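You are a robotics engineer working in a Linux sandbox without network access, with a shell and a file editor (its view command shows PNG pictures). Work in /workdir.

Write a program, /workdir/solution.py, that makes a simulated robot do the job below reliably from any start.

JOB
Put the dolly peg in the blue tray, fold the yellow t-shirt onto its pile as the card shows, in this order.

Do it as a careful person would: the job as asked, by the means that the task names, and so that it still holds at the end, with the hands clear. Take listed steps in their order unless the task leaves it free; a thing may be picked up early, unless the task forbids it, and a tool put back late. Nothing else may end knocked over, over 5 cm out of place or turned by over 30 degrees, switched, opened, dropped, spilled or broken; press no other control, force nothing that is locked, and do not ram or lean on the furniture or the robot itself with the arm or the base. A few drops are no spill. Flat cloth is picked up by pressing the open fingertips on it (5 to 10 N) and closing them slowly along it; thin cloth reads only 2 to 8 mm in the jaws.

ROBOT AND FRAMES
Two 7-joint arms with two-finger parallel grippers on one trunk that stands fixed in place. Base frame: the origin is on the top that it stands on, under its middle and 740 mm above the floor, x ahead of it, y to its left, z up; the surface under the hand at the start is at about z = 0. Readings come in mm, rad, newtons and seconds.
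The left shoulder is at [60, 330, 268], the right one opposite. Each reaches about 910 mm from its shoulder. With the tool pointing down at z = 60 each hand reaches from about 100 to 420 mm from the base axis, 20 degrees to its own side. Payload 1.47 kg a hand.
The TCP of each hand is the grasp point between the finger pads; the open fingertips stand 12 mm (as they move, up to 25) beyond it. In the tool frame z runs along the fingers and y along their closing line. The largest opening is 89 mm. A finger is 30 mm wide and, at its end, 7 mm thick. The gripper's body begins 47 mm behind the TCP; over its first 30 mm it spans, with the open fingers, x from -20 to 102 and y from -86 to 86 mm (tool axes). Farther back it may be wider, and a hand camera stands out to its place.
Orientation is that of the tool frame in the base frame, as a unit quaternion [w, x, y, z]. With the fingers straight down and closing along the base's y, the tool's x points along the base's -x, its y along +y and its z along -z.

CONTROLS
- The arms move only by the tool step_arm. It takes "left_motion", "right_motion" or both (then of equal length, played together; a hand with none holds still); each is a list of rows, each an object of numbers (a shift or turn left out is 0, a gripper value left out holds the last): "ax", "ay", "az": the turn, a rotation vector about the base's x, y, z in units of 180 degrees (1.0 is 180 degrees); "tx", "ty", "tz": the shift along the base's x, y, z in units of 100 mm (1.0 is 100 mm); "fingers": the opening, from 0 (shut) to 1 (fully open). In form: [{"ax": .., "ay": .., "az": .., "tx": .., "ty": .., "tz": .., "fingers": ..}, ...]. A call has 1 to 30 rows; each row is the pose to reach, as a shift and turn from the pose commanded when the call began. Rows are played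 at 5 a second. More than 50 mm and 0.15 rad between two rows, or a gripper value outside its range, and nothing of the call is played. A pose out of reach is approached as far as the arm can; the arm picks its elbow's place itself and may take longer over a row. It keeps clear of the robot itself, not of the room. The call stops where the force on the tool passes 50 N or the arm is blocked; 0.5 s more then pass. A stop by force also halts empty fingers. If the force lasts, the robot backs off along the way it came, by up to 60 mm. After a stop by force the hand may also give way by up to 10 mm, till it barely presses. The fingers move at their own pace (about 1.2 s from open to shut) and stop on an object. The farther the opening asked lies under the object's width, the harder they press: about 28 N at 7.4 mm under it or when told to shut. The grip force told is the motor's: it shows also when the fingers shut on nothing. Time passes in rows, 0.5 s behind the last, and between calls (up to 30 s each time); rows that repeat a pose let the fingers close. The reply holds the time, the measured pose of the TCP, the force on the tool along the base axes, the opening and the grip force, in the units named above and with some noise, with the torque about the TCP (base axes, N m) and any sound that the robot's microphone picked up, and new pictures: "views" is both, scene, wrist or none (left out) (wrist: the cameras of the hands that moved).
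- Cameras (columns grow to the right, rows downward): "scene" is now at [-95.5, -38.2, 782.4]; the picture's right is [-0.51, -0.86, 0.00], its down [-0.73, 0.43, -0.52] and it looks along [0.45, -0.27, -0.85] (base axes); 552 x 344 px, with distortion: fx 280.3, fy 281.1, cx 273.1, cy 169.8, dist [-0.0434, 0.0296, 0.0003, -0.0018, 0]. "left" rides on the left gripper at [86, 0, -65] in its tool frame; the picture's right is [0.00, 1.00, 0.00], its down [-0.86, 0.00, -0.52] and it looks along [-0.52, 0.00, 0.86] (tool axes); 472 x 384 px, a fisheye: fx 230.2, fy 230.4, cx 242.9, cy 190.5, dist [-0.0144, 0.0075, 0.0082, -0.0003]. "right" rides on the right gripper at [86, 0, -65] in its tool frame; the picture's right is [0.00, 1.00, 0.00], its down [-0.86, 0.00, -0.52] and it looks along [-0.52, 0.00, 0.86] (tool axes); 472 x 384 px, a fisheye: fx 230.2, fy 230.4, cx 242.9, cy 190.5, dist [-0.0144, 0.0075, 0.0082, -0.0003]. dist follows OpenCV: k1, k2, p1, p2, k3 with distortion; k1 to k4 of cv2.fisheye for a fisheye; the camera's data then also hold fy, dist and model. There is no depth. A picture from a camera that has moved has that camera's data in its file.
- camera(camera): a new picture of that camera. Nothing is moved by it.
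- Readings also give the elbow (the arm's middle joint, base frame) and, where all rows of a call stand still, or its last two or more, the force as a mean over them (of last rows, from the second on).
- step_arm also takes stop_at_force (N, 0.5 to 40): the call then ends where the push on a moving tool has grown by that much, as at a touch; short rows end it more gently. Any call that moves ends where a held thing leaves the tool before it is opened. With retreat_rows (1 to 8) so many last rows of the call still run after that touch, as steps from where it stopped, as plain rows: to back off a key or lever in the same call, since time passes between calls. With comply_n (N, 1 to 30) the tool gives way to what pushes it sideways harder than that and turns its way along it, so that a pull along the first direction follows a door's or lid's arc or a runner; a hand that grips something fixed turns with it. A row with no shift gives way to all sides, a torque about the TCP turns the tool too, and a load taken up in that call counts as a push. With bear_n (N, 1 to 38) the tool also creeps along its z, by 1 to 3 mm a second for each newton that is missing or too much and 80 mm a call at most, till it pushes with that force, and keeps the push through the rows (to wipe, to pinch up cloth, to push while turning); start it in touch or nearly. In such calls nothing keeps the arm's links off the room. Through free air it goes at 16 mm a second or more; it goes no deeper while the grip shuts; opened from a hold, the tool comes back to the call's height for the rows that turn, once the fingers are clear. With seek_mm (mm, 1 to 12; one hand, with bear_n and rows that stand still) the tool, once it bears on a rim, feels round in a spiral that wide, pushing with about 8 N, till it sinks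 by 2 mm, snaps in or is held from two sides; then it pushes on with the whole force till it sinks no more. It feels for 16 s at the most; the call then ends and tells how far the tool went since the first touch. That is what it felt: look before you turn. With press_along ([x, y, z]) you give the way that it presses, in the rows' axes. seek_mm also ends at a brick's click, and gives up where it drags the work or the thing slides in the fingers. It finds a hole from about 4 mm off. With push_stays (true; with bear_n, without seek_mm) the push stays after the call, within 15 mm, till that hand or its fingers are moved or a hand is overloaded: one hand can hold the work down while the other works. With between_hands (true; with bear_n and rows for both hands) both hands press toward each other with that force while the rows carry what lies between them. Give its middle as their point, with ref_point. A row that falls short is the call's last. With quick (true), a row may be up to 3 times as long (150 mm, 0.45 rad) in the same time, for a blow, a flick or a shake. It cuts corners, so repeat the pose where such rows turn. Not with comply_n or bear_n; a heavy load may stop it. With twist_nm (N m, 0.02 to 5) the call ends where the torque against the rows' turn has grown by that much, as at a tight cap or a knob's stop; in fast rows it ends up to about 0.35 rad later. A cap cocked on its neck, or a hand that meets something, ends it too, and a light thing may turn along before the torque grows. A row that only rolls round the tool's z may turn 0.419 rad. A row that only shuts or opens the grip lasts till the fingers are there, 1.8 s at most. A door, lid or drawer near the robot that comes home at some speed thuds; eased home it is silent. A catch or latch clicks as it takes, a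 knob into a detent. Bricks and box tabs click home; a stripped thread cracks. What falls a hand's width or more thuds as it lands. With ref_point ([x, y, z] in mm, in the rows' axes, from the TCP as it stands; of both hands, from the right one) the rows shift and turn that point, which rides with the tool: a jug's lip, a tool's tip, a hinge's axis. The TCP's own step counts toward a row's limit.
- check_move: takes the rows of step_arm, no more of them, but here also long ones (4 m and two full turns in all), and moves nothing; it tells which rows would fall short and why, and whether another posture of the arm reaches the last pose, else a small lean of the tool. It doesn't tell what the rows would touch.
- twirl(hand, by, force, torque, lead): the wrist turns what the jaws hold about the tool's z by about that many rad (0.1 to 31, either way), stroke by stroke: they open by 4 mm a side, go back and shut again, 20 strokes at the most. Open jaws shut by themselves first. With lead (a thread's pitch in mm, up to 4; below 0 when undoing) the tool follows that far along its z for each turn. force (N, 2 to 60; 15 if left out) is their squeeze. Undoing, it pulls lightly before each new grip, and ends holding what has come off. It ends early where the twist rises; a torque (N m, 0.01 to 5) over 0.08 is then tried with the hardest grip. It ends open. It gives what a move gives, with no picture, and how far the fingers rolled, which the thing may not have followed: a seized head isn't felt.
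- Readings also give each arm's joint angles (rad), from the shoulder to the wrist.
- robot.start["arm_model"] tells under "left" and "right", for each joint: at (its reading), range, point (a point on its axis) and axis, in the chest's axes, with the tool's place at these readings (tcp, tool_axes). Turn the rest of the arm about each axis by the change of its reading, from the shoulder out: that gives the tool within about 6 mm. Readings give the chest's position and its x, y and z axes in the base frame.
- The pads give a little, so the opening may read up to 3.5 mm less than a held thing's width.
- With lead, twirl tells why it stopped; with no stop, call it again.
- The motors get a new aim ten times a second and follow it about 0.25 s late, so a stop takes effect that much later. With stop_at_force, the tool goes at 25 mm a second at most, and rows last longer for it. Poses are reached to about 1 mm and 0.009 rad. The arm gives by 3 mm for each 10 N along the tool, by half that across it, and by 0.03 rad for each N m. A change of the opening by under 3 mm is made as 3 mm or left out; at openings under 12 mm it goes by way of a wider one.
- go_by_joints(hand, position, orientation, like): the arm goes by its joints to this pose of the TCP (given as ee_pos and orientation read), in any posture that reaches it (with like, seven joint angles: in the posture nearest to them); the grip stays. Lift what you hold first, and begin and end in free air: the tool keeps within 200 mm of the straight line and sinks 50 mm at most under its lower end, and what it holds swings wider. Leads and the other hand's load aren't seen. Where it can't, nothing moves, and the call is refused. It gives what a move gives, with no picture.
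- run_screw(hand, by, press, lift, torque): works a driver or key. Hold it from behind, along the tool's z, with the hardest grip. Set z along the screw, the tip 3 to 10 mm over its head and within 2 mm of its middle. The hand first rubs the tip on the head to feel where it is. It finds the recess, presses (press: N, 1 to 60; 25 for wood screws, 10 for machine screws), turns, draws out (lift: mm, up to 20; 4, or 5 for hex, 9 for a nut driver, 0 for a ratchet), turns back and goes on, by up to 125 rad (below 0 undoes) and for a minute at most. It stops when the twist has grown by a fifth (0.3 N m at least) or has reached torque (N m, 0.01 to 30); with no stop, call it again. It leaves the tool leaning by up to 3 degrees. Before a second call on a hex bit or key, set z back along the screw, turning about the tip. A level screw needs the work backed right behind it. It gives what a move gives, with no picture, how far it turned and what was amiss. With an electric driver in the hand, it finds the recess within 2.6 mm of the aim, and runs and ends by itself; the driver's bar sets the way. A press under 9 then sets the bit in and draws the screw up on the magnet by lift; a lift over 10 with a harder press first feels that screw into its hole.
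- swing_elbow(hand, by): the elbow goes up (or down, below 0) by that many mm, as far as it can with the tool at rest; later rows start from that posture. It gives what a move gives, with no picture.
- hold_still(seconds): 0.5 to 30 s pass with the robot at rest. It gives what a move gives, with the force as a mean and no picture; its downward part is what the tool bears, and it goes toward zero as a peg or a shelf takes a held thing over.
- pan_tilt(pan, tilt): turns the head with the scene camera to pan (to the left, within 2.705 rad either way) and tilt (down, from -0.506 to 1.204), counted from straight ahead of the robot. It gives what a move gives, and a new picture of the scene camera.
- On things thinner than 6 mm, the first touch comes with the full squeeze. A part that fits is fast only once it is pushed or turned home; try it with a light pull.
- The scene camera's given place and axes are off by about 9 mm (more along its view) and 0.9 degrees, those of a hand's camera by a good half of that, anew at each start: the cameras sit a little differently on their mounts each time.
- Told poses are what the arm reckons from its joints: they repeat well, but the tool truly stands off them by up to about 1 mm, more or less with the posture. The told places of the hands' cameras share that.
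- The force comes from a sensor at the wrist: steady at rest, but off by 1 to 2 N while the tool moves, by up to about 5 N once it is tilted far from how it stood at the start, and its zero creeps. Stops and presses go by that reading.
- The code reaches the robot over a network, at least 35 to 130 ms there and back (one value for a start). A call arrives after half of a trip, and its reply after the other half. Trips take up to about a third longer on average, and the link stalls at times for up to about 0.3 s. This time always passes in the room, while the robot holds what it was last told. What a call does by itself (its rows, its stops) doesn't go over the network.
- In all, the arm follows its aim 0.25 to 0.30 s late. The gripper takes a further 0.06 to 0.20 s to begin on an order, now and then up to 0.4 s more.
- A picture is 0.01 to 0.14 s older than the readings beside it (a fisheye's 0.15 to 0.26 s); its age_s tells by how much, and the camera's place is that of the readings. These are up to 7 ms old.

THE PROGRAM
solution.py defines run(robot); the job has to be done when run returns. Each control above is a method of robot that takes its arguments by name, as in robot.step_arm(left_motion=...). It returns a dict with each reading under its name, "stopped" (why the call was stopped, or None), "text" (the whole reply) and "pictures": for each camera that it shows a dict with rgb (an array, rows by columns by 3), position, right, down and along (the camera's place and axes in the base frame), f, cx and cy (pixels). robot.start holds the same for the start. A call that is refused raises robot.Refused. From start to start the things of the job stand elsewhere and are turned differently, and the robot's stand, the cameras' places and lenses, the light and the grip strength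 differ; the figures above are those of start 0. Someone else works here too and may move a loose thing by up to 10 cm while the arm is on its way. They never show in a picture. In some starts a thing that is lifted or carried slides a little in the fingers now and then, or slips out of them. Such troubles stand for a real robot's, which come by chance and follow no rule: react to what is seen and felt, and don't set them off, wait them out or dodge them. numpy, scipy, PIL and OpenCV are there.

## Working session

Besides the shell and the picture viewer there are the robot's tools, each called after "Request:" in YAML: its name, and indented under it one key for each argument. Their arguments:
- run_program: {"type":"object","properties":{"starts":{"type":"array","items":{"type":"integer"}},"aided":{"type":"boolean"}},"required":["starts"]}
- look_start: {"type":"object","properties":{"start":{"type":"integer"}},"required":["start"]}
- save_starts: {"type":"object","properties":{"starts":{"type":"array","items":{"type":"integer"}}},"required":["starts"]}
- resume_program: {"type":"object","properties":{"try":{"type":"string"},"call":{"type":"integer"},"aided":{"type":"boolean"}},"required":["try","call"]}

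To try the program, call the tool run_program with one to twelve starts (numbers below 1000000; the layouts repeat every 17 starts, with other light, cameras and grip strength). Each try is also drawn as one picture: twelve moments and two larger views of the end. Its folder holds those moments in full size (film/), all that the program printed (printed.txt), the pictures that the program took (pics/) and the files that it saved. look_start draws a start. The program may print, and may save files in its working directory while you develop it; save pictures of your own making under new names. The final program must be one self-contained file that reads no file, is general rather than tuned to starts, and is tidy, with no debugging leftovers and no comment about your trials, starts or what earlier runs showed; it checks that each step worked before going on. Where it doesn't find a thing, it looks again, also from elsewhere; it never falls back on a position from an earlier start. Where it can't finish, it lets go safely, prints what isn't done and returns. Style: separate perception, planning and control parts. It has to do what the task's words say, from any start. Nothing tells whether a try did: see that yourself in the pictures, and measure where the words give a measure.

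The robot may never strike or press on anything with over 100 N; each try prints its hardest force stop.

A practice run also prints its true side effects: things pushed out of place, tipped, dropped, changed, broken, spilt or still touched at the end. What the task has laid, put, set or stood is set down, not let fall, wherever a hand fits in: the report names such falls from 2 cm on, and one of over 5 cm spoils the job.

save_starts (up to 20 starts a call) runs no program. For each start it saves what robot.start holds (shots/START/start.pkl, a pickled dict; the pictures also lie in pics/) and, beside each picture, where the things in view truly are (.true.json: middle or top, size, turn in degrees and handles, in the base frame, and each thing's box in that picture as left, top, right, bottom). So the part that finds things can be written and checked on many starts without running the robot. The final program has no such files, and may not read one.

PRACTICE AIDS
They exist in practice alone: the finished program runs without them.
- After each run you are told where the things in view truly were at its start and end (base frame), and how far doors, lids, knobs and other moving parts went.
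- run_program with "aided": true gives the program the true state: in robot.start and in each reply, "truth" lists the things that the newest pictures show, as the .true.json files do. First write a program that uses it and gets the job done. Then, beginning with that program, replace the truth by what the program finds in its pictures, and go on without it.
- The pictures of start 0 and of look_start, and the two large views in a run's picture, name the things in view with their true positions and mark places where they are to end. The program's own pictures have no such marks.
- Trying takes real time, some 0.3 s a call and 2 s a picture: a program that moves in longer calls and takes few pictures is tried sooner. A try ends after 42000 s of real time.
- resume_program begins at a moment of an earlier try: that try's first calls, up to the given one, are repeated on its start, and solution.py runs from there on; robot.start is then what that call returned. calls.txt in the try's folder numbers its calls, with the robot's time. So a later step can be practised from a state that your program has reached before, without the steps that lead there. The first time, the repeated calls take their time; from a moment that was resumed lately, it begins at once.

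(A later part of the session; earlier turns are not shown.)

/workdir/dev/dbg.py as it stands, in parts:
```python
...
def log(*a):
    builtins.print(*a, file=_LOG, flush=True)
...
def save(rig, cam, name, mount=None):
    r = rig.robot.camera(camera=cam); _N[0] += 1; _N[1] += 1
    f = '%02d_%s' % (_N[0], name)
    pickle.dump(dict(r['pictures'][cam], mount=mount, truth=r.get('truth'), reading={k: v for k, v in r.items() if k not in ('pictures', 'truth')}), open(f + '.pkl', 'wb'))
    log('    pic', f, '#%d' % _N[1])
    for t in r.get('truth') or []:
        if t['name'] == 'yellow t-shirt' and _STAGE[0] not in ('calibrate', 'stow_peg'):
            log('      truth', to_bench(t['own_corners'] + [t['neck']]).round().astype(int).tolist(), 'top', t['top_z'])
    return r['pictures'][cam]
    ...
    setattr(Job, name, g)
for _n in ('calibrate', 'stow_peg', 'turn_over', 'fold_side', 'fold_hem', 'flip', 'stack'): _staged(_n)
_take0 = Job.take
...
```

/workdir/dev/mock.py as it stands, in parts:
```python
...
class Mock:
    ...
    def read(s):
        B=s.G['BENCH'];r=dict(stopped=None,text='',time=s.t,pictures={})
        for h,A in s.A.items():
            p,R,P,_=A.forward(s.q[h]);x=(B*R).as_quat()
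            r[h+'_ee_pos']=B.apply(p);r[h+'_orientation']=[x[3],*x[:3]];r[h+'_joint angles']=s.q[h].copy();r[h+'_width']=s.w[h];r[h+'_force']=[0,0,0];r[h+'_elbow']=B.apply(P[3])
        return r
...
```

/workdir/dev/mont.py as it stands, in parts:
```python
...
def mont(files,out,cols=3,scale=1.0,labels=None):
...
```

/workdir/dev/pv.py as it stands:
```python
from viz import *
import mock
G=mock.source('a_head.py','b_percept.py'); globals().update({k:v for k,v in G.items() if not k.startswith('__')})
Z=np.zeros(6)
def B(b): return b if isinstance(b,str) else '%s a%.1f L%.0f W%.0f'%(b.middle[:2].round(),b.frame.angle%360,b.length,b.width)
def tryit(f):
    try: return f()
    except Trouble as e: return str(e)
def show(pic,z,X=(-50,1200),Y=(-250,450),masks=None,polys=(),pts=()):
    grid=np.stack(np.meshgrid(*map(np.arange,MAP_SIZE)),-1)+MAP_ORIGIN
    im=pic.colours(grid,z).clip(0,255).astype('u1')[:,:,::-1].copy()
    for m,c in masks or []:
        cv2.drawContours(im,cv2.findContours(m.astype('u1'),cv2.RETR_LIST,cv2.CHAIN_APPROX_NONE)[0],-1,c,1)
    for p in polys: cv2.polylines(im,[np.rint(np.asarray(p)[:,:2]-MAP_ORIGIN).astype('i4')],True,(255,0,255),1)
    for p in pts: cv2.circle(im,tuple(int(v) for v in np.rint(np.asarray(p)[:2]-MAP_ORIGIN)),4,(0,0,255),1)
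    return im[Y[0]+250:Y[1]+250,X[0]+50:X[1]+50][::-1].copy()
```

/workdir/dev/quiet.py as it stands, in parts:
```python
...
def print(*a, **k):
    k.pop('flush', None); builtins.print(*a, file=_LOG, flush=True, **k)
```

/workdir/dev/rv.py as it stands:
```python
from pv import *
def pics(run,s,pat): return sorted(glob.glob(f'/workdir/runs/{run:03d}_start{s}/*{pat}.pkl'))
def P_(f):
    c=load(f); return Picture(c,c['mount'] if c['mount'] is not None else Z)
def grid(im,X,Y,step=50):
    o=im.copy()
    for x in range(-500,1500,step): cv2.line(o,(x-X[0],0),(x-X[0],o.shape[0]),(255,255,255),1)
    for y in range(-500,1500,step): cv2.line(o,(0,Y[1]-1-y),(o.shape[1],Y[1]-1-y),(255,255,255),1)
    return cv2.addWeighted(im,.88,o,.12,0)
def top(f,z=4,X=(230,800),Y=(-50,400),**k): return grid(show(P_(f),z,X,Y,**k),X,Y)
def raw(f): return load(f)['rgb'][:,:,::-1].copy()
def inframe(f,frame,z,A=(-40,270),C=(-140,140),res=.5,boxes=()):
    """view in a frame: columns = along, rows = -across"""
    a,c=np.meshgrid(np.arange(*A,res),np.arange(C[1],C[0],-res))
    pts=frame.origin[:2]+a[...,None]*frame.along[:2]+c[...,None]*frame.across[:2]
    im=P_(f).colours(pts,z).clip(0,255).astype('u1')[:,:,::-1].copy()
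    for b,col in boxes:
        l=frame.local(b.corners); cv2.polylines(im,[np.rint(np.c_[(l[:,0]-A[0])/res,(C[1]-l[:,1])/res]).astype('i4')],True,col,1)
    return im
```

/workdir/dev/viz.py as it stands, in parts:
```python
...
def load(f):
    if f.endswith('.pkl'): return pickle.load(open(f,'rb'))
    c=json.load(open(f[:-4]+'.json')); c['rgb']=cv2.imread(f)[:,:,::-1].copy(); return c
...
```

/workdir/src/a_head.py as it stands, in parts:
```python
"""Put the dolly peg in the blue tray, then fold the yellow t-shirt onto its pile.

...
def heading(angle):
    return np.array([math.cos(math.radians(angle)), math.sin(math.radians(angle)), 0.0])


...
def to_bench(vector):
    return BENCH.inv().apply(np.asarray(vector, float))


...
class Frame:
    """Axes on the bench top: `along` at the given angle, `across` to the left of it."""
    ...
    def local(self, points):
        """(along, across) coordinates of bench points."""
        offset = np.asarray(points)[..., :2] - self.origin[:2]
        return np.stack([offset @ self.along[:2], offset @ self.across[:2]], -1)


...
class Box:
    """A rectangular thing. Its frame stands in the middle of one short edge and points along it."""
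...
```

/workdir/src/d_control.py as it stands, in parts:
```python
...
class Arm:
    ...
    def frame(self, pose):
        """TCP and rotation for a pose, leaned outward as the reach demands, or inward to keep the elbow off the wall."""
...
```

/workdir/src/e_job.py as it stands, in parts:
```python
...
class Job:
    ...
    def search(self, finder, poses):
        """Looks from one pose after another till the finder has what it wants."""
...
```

View /workdir/dev/m1.png

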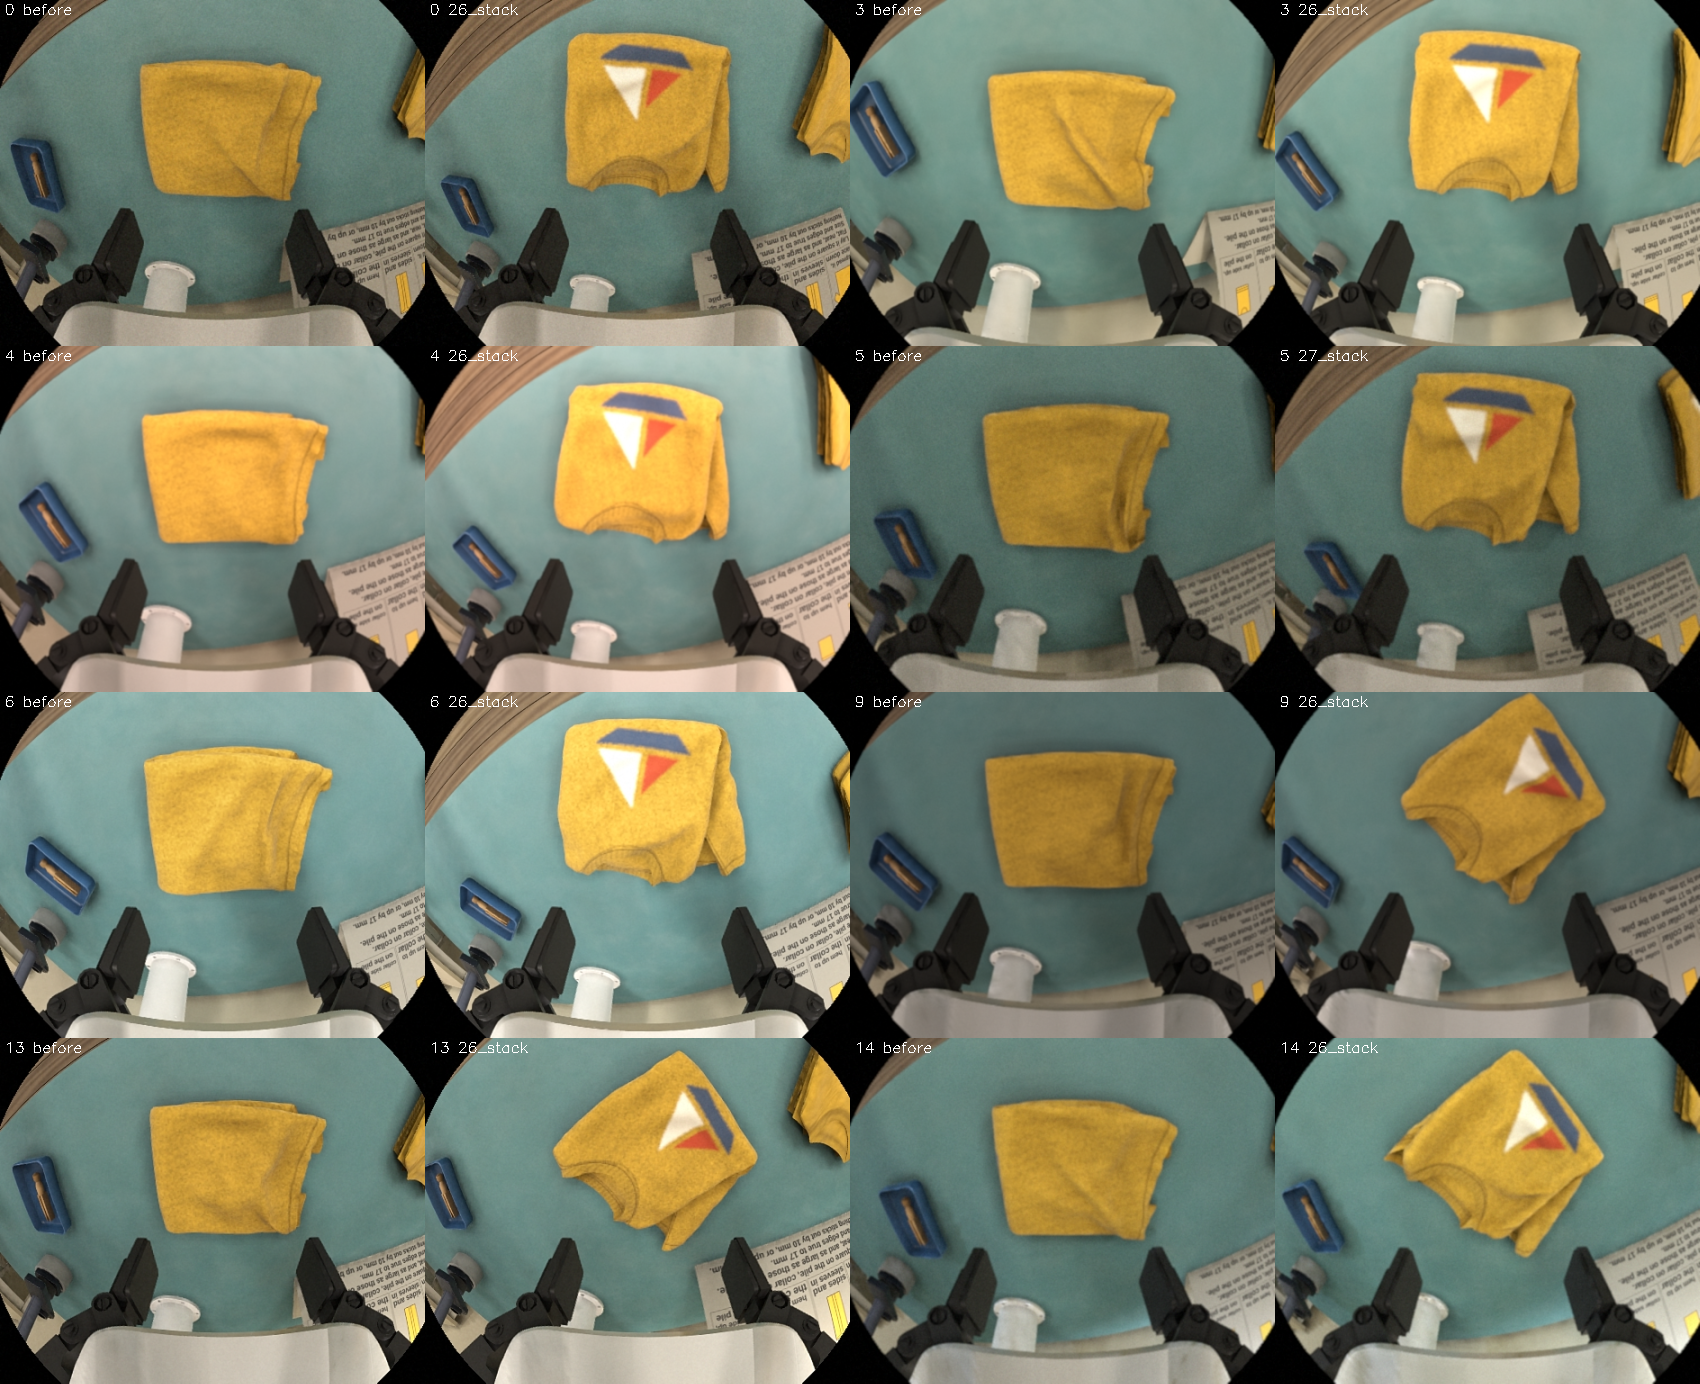

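```bash
cd /workdir/dev; sed -n '/== flip/,$p' ../runs/013_start2/log.txt | grep -E "pic|truth|HELD|bear|step" | cut -c1-150 | grep -v "^  bear" | awk '{print}' | head -90; cat > t.py <<'E'
from rv import *
ims=[];lab=[]
for s in (4,13):
    for f in pics(13,s,'flip_right')[1:]:
        ims.append(raw(f));lab.append(f'{s} '+f.split('/')[-1][:-4])
for f in sorted(glob.glob('/workdir/runs/013_start2/*stack*.pkl'))[3:]:
    ims.append(raw(f));lab.append(f'2 '+f.split('/')[-1][:-4])
print(lab)
mont(ims[:8],'m1.png',4,.9,lab[:8]);mont(ims[8:],'m2.png',6,.68,lab[8:])
E
python3 t.py
```

```text
  step #100 t=168.9 real=2112 l [200 480 250] F[0 0 0] w18.2 q7=-0.48 eY284 | r [490 134 170] F[0 0 0] w88.8 q7=-0.32 eY-204
    pic 17_flip #102
      truth [[590, 60, 5], [636, 139, 2], [472, 86, 16], [513, 192, 11], [588, 115, 2]] top 32.0
  step #105 t=178.3 real=2151 l [427 217  11] F[0 1 5] w32.0 q7=1.13 eY278 | r [387  77   9] F[ 2 -1  4] w32.3 q7=2.85 eY-177
    pic 18_flip_right #106
      truth [[584, 58, 6], [631, 138, 2], [467, 86, 15], [511, 192, 10], [583, 114, 2]] top 31.0
  step #111 t=189.5 real=2782 l [422 217  24] F[ 0  0 -1] w5.9 q7=1.14 eY279 | r [384  75  25] F[ 1  0 -1] w6.9 q7=2.83 eY-189
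    pic 19_flip_right #112
      truth [[570, 59, 7], [617, 143, 2], [453, 88, 15], [499, 192, 11], [573, 117, 2]] top 41.0
    HELD flip {'left': 5.9, 'right': 6.9}
  step #113 t=192.1 real=2878 l [519 171 248] F[ 0  0 -1] w5.9 q7=1.52 eY262 | r [512  30 245] F[0 1 0] w6.9 q7=2.52 eY-257
  step #114 t=194.9 real=2999 l [418  55 246] F[1 0 0] w5.0 q7=2.56 eY214 | r [551  -6 242] F[0 1 0] w6.9 q7=1.31 eY-286
    pic 20_flip_right #115
      truth [[541, 33, 54], [445, 78, 36], [527, 11, 147], [424, 45, 127], [461, 25, 48]] top 261.0
  step #116 t=197.7 real=3117 l [523 282  32] F[0 0 0] w5.0 q7=2.38 eY267 | r [657 220  27] F[0 0 0] w6.9 q7=1.16 eY-16
    pic 21_flip_right #117
      truth [[579, 78, 5], [462, 136, 2], [590, 154, 10], [489, 180, 22], [497, 101, 2]] top 48.0
  step #118 t=200.3 real=3176 l [531 299 112] F[0 0 0] w24.1 q7=2.40 eY274 | r [664 236 109] F[0 0 0] w23.8 q7=1.21 eY-35
    pic 22_flip_right #119
      truth [[579, 78, 4], [462, 136, 1], [589, 153, 9], [489, 181, 22], [496, 102, 2]] top 33.0
  step #122 t=209.2 real=3198 l [200 480 250] F[0 0 0] w24.1 q7=-0.47 eY286 | r [675 150 280] F[0 0 0] w88.4 q7=-0.88 eY-125
    pic 23_stack #124
      truth [[579, 78, 4], [462, 136, 1], [589, 153, 9], [489, 181, 22], [496, 102, 2]] top 33.0
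    pic 24_stack #127
      truth [[579, 78, 4], [462, 136, 1], [589, 153, 9], [489, 181, 22], [496, 102, 2]] top 33.0
    pic 25_stack #130
      truth [[579, 78, 4], [462, 136, 1], [589, 153, 9], [489, 181, 22], [496, 102, 2]] top 33.0
    pic 26_stack #133
      truth [[579, 78, 4], [462, 136, 1], [589, 153, 9], [489, 181, 22], [496, 102, 2]] top 33.0
  step #136 t=227.6 real=3251 l [500 400 129] F[2 2 0] w24.1 q7=1.70 eY337 | r [645 146   8] F[0 0 1] w39.9 q7=-0.57 eY-81
    pic 27_stack_right #137
      truth [[579, 78, 7], [463, 136, 1], [590, 153, 8], [490, 180, 22], [499, 101, 2]] top 34.0
    pic 28_stack_left #138
      truth [[579, 78, 7], [463, 136, 1], [590, 153, 8], [490, 180, 22], [499, 101, 2]] top 34.0
  step #143 t=238.8 real=3540 l [500 400 129] F[2 2 0] w24.1 q7=1.70 eY338 | r [643 145  24] F[0 0 0] w3.3 q7=-0.57 eY-87
    pic 29_stack_right #144
      truth [[585, 74, 7], [468, 134, 2], [593, 150, 9], [495, 178, 21], [508, 97, 2]] top 39.0
    pic 30_stack_left #145
      truth [[585, 74, 7], [468, 134, 2], [593, 150, 9], [495, 178, 21], [508, 97, 2]] top 39.0
  step #146 t=239.7 real=3561 l [500 400 129] F[1 2 0] w24.1 q7=1.70 eY337 | r [645 146   9] F[0 0 1] w3.3 q7=-0.58 eY-83
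    pic 31_stack_right #147
      truth [[585, 75, 8], [468, 134, 2], [593, 151, 9], [495, 178, 21], [509, 96, 4]] top 37.0
    pic 32_stack_left #148
      truth [[585, 75, 8], [468, 134, 2], [593, 151, 9], [495, 178, 21], [509, 96, 4]] top 37.0
  step #149 t=241.2 real=3587 l [500 400 129] F[1 2 0] w24.1 q7=1.70 eY338 | r [644 146   9] F[1 0 0] w39.9 q7=-0.58 eY-83
  step #150 t=242.9 real=3615 l [500 400 129] F[2 2 0] w24.1 q7=1.70 eY338 | r [642 147   7] F[0 0 1] w50.2 q7=-0.56 eY-82
    pic 33_stack_right #151
      truth [[583, 74, 6], [468, 134, 2], [593, 151, 7], [495, 178, 21], [506, 96, 2]] top 36.0
    pic 34_stack_left #152
      truth [[583, 74, 6], [468, 134, 2], [593, 151, 7], [495, 178, 21], [506, 96, 2]] top 36.0
  step #157 t=250.6 real=3776 l [500 400 129] F[1 2 0] w24.1 q7=1.70 eY338 | r [639 146  24] F[ 1  0 -1] w4.0 q7=-0.56 eY-88
    pic 35_stack_right #158
      truth [[595, 70, 4], [472, 132, 2], [599, 146, 6], [500, 175, 21], [513, 93, 2]] top 42.0
    pic 36_stack_left #159
      truth [[595, 70, 5], [473, 131, 2], [599, 146, 6], [500, 175, 21], [513, 93, 2]] top 42.0
    HELD stack {'right': 4.0}
  step #160 t=251.8 real=3809 l [500 400 129] F[1 2 0] w24.1 q7=1.70 eY337 | r [675 115  32] F[1 0 0] w4.0 q7=-0.71 eY-100
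    pic 37_stack_right #161
      truth [[630, 42, 5], [499, 117, 1], [631, 120, 7], [533, 157, 21], [541, 74, 2]] top 49.0
    pic 38_stack_left #162
      truth [[630, 42, 5], [499, 117, 1], [631, 120, 7], [533, 157, 21], [541, 74, 2]] top 49.0
  step #163 t=254.1 real=3857 l [500 400 129] F[2 2 0] w24.1 q7=1.70 eY338 | r [761  59  97] F[0 0 0] w4.0 q7=-0.78 eY-118
    pic 39_stack_right #164
      truth [[725, -20, 68], [617, 49, 1], [742, 54, 42], [655, 86, 21], [663, 7, 6]] top 113.0
    pic 40_stack_left #165
      truth [[726, -21, 68], [617, 49, 1], [742, 54, 42], [655, 86, 21], [663, 7, 6]] top 113.0
  step #166 t=255.4 real=3884 l [500 400 129] F[2 2 0] w24.1 q7=1.70 eY337 | r [837  39  96] F[1 0 0] w4.0 q7=-0.92 eY-114
    pic 41_stack_right #167
      truth [[815, -44, 67], [694, 3, 1], [815, 34, 42], [721, 48, 21], [747, -28, 3]] top 113.0
    pic 42_stack_left #168
      truth [[813, -44, 66], [694, 3, 1], [814, 33, 42], [721, 48, 21], [747, -28, 2]] top 112.0
  step #169 t=257.6 real=3951 l [500 400 129] F[2 2 0] w24.1 q7=1.70 eY338 | r [993  54  66] F[-1  0 -1] w4.0 q7=-1.26 eY-107
    pic 43_stack_right #170
      truth [[984, -35, 46], [802, -30, 31], [947, 39, 46], [844, 28, 55], [884, -45, 43]] top 84.0
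    pic 44_stack_left #171
      truth [[984, -35, 46], [801, -29, 31], [947, 39, 46], [844, 28, 55], [884, -45, 43]] top 84.0
  step #172 t=260.8 real=4011 l [500 400 129] F[1 2 0] w24.1 q7=1.70 eY338 | r [1009   53  144] F[-1  0 -1] w24.1 q7=-1.26 eY-114
    pic 45_stack_right #173
      truth [[984, -34, 46], [801, -29, 31], [946, 38, 47], [844, 28, 55], [885, -45, 44]] top 70.0
    pic 46_stack_left #174
      truth [[984, -34, 46], [801, -29, 31], [946, 38, 47], [844, 28, 55], [885, -45, 44]] top 70.0
  step #176 t=265.2 real=4022 l [500 400 129] F[2 2 0] w24.1 q7=1.70 eY338 | r [832  21 150] F[0 0 0] w88.8 q7=-0.86 eY-126
    pic 47_stack #178
      truth [[984, -34, 46], [801, -29, 31], [946, 38, 47], [844, 28, 55], [885, -45, 44]] top 70.0
    pic 48_stack #181
      truth [[984, -34, 46], [801, -29, 31], [946, 38, 47], [844, 28, 55], [885, -45, 44]] top 70.0
    pic 49_stack #184
      truth [[984, -34, 46], [801, -29, 31], [946, 38, 47], [844, 28, 55], [885, -45, 44]] top 70.0
    pic 50_stack #187
      truth [[984, -34, 46], [801, -29, 31], [946, 38, 47], [844, 28, 55], [885, -45, 44]] top 70.0
['4 19_flip_right', '4 20_flip_right', '4 21_flip_right', '4 22_flip_right', '13 19_flip_right', '13 20_flip_right', '13 21_flip_right', '13 22_flip_right', '2 26_stack', '2 27_stack_right', '2 28_stack_left', '2 29_stack_right', '2 30_stack_left', '2 31_stack_right', '2 32_stack_left', '2 33_stack_right', '2 34_stack_left', '2 35_stack_right', '2 36_stack_left', '2 37_stack_right', '2 38_stack_left', '2 39_stack_right', '2 40_stack_left', '2 41_stack_right', '2 42_stack_left', '2 43_stack_right', '2 44_stack_left', '2 45_stack_right', '2 46_stack_left', '2 47_stack', '2 48_stack', '2 49_stack', '2 50_stack']
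```

View /workdir/dev/m2.png

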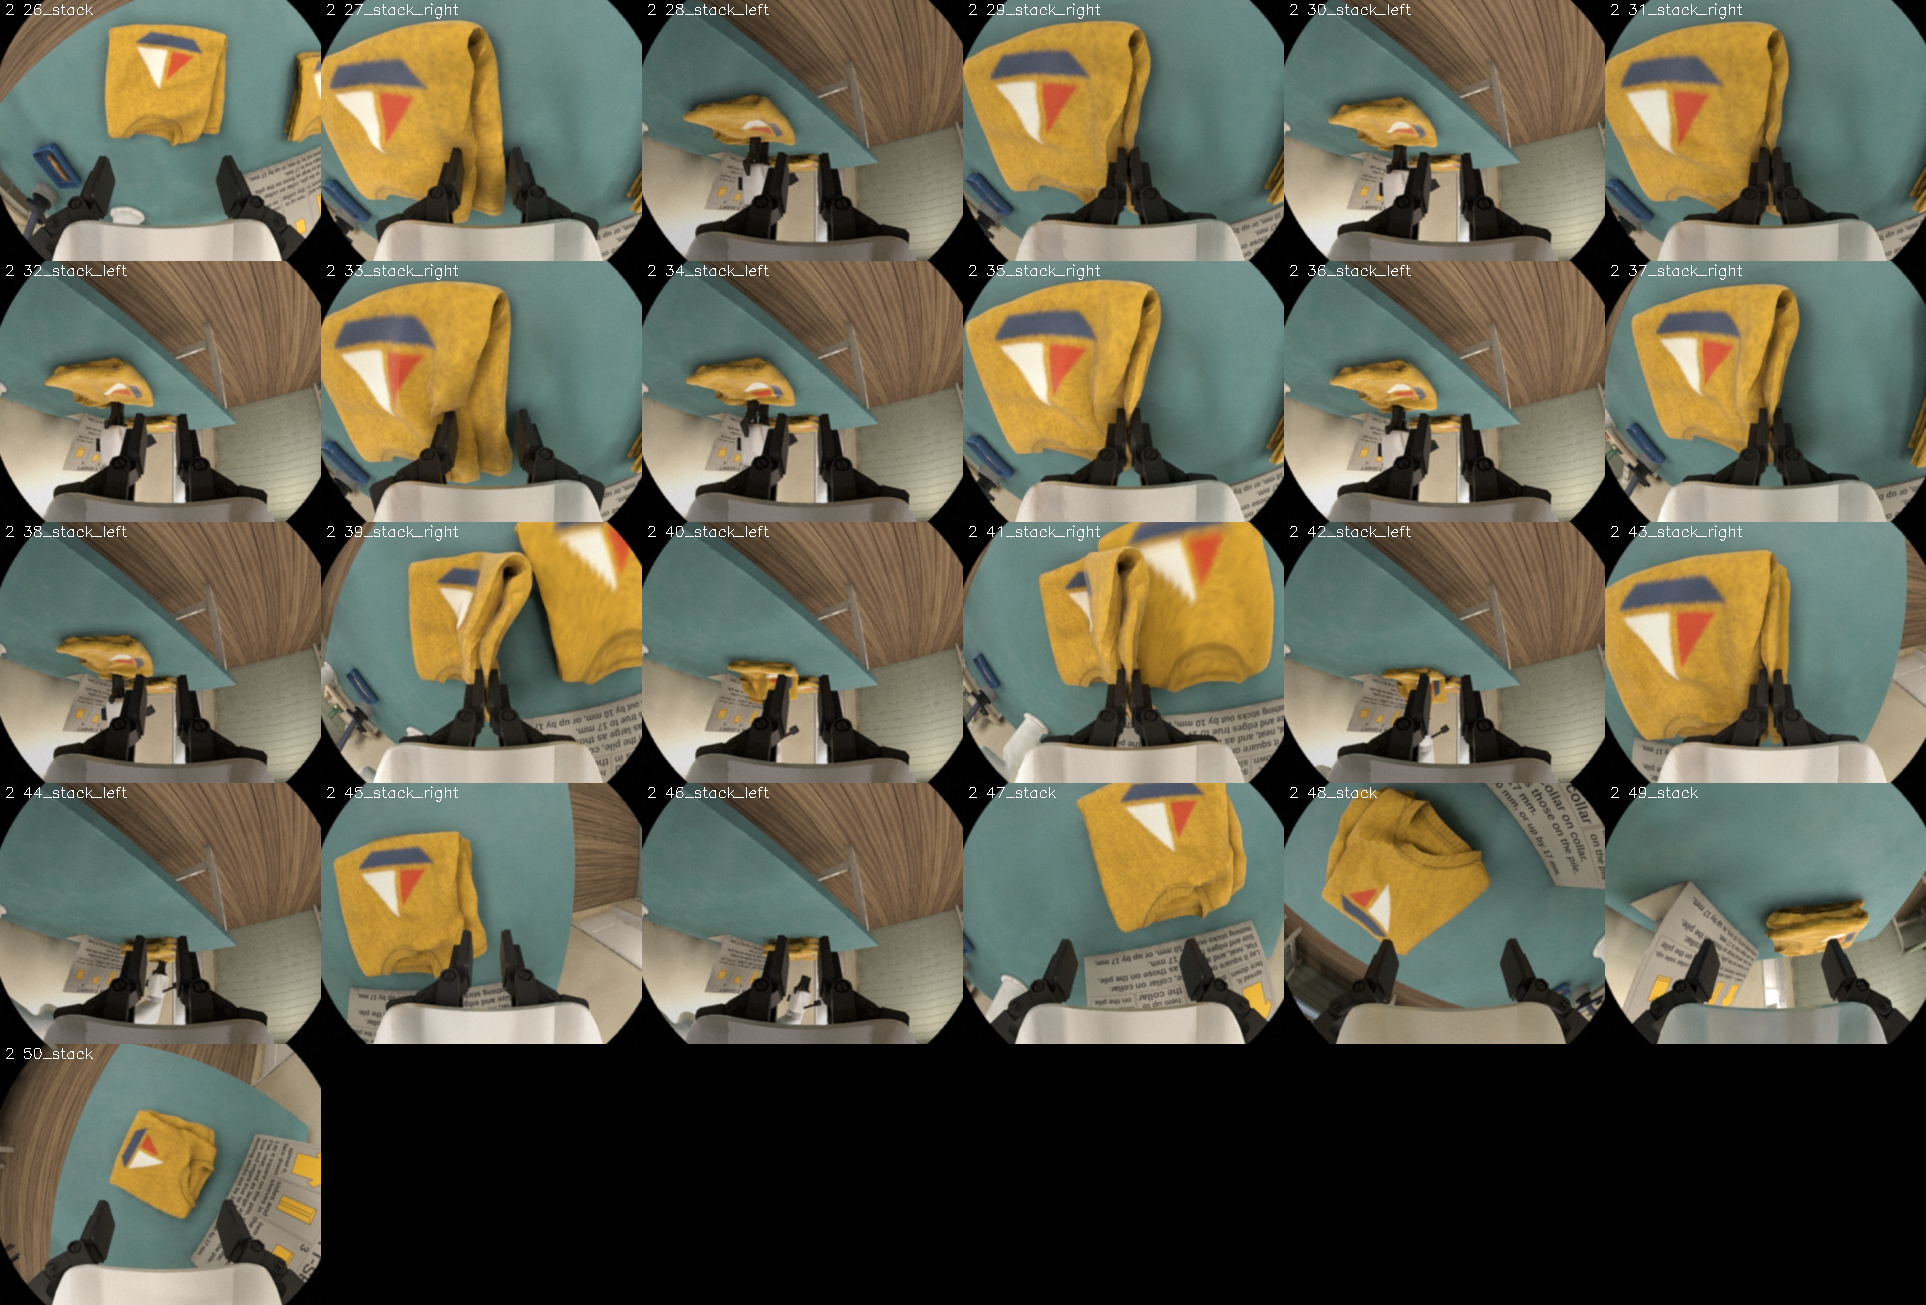

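```bash
cd /workdir/dev; for s in 0 3 4 5 6 9 13 14; do echo $s; sed -n '/== flip/,/== stack/p' ../runs/013_start$s/log.txt | grep -E "truth" | sed -n '1p;4p;6p' | cut -c13-; done
```

```text
0
[[597, 45, 4], [629, 139, 2], [484, 74, 12], [510, 196, 5], [587, 112, 2]] top 38.0
[[559, -23, 36], [426, 75, 38], [513, -5, 119], [430, 14, 109], [457, 3, 43]] top 256.0
[[624, 44, 21], [448, 145, 12], [580, 141, 5], [499, 161, 22], [499, 93, 2]] top 40.0
3
[[598, 40, 5], [629, 129, 2], [479, 55, 14], [508, 171, 12], [585, 96, 2]] top 47.0
[[536, -38, 38], [413, 40, 39], [503, -25, 126], [398, -9, 136], [442, -32, 49]] top 262.0
[[612, 46, 14], [435, 135, 2], [581, 141, 5], [487, 183, 15], [499, 88, 2]] top 35.0
4
[[610, 52, 3], [639, 127, 2], [479, 59, 11], [515, 190, 9], [587, 110, 2]] top 35.0
[[560, -40, 32], [421, 71, 21], [500, -2, 105], [411, 16, 119], [445, -7, 51]] top 263.0
[[622, 36, 15], [426, 130, 2], [552, 124, 5], [494, 141, 21], [491, 94, 4]] top 34.0
5
[[591, 42, 6], [633, 136, 2], [479, 72, 16], [513, 180, 10], [585, 102, 2]] top 41.0
[[551, -15, 38], [424, 57, 41], [508, 8, 125], [413, 24, 121], [443, 6, 45]] top 260.0
[[634, 45, 15], [460, 139, 1], [576, 145, 5], [484, 178, 18], [484, 103, 2]] top 33.0
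6
[[582, 60, 6], [639, 146, 2], [484, 71, 17], [516, 190, 5], [587, 110, 2]] top 38.0
[[555, -33, 58], [457, 75, 40], [504, 8, 133], [410, 28, 114], [437, 16, 52]] top 266.0
[[631, 56, 22], [471, 132, 2], [573, 144, 5], [481, 160, 27], [483, 104, 2]] top 34.0
9
[[602, 47, 2], [636, 130, 2], [460, 68, 15], [513, 179, 6], [578, 98, 2]] top 32.0
[[404, -95, 48], [403, 85, 45], [397, -34, 177], [356, 74, 137], [369, 17, 61]] top 270.0
[[533, -81, 12], [463, 125, 1], [593, 40, 14], [515, 134, 24], [470, 68, 2]] top 35.0
13
[[597, 49, 2], [629, 120, 2], [484, 69, 19], [510, 187, 5], [584, 100, 2]] top 35.0
[[412, -93, 51], [390, 81, 29], [412, -30, 133], [354, 74, 134], [380, 11, 49]] top 259.0
[[524, -67, 18], [449, 118, 11], [565, 36, 5], [524, 142, 17], [467, 59, 5]] top 36.0
14
[[605, 28, 3], [632, 112, 2], [472, 74, 16], [503, 181, 11], [585, 110, 2]] top 35.0
[[427, -109, 43], [383, 83, 21], [414, -30, 137], [358, 25, 116], [363, -2, 58]] top 260.0
[[537, -81, 5], [424, 140, 6], [565, 54, 5], [510, 104, 13], [470, 57, 6]] top 40.0
```

```bash
cd /workdir/dev; cat > t.py <<'E'
from rv import *
import re
ims=[];lab=[]
for s in (0,2,3,4,5,6,9,13,14):
    L=open(f'/workdir/runs/013_start{s}/log.txt').read()
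    out=[]
    for st in('fold_hem','flip'):
        m=re.search(r'Box\(F\((\d+),(\d+) a([-\d.]+)\) mid \[.*?\] L(\d+) W(\d+)',L[L.index('== '+st):].split('find_folded ->')[1]);fr=Frame(np.array([float(m[1]),float(m[2]),0]),float(m[3]))
        f=pics(13,s,'_'+st)[0]
        t=[t for t in load(f)['truth'] if t['name']=='yellow t-shirt'][0]
        out.append('L%s W%s '%(m[4],m[5])+str(fr.local(to_bench(t['own_corners']+[t['neck']])).round().astype(int).tolist()))
        if st=='fold_hem' and s in(0,3,4,6,13,14): ims.append(inframe(f,fr,6,A=(-20,470),C=(-120,120),res=.8));lab.append(str(s))
    print(s,*out,sep='\n   ')
mont(ims,'m1.png',3,1,lab)
E
python3 t.py
```

```text
0
   L438 W181 [[4, -27], [0, 46], [325, -58], [328, 68], [425, 6]]
   L226 W196 [[225, -40], [225, 59], [109, -49], [95, 76], [194, 20]]
2
   L435 W185 [[4, -23], [-10, 52], [315, -51], [332, 61], [423, 4]]
   L229 W203 [[212, -34], [234, 55], [91, -41], [101, 72], [194, 18]]
3
   L434 W179 [[2, -24], [-11, 49], [321, -57], [327, 53], [420, 4]]
   L229 W194 [[221, -33], [224, 62], [104, -54], [97, 66], [193, 17]]
4
   L438 W176 [[7, -16], [-7, 41], [326, -65], [337, 69], [427, 9]]
   L231 W192 [[227, -31], [236, 49], [98, -58], [99, 77], [189, 19]]
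5
   L437 W180 [[4, -27], [-10, 53], [321, -54], [331, 60], [425, 8]]
   L227 W203 [[220, -32], [229, 71], [105, -40], [101, 73], [196, 22]]
6
   L437 W179 [[4, -26], [-11, 60], [317, -53], [335, 72], [423, 10]]
   L235 W205 [[199, -30], [236, 66], [101, -41], [107, 82], [193, 20]]
9
   L437 W177 [[5, -24], [-10, 49], [315, -57], [340, 72], [424, 9]]
   L236 W194 [[224, -28], [237, 61], [81, -44], [105, 77], [188, 15]]
13
   L438 W177 [[5, -27], [-8, 39], [327, -55], [328, 68], [424, 5]]
   L227 W196 [[217, -32], [229, 44], [104, -44], [97, 77], [192, 13]]
14
   L435 W179 [[16, -21], [-11, 49], [309, -46], [326, 59], [423, 12]]
   L230 W197 [[230, -40], [229, 47], [89, -39], [85, 72], [185, 30]]
```

View /workdir/dev/m1.png

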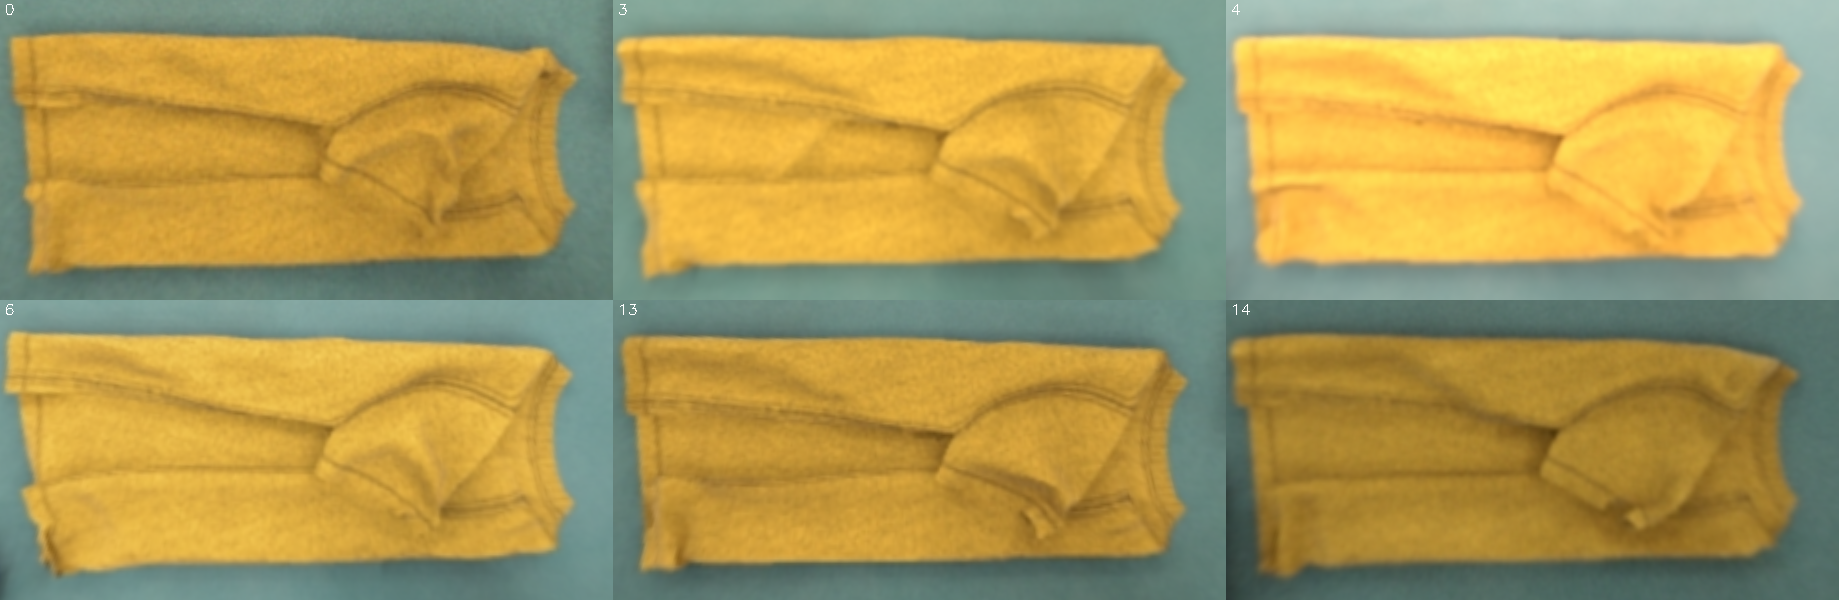

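```bash
cd /workdir/dev; cat > fin.py <<'E'
"""end states in the frame of the true top shirt of the pile"""
from rv import *
import re
def pile_boxes(run,s):
    out={}
    for f in sorted(glob.glob(f'/workdir/runs/{run:03d}_start{s}/*.pkl')):
        for t in load(f).get('truth') or []:
            if 'folded' in t['name']:
                a=t['yaw']+135;c=to_bench(t['centre']);out.setdefault(c[2]>20,[]).append(Box(Frame(c*[1,1,0]-114.5*heading(a),a),229,189,42))
    return out
def final(run,s,k=-1,z=55,res=.8):
    pb=pile_boxes(run,s);b=pb[True][-1]
    f=pics(run,s,'_stack')[k]
    t=[t for t in load(f)['truth'] if t['name']=='yellow t-shirt'][0]
    print(s,'pile moved',b.frame.local(pb[True][0].middle).round()-[114.5,0],round(b.frame.angle-pb[True][0].frame.angle),'pts',b.frame.local(to_bench(t['own_corners']+[t['neck']])).round().astype(int).tolist(),'top',t['top_z'],'mid',b.frame.local(to_bench(t['centre'])).round())
    return inframe(f,b.frame,z,A=(-40,270),C=(-140,140),res=res,boxes=[(b,(255,255,255)),(pb[False][-1],(255,100,0))])
if __name__=='__main__':
    run=int(sys.argv[1]);ss=list(map(int,sys.argv[2:]))
    mont([final(run,s) for s in ss],'m1.png',min(5,len(ss)),1,list(map(str,ss)))
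E
python3 fin.py 13 2
```

```text
2 pile moved [  0.5 -14. ] -3 pts [[197, 70], [218, -112], [131, 22], [155, -77], [222, -27]] top 70.0 mid [107. -21.]
```

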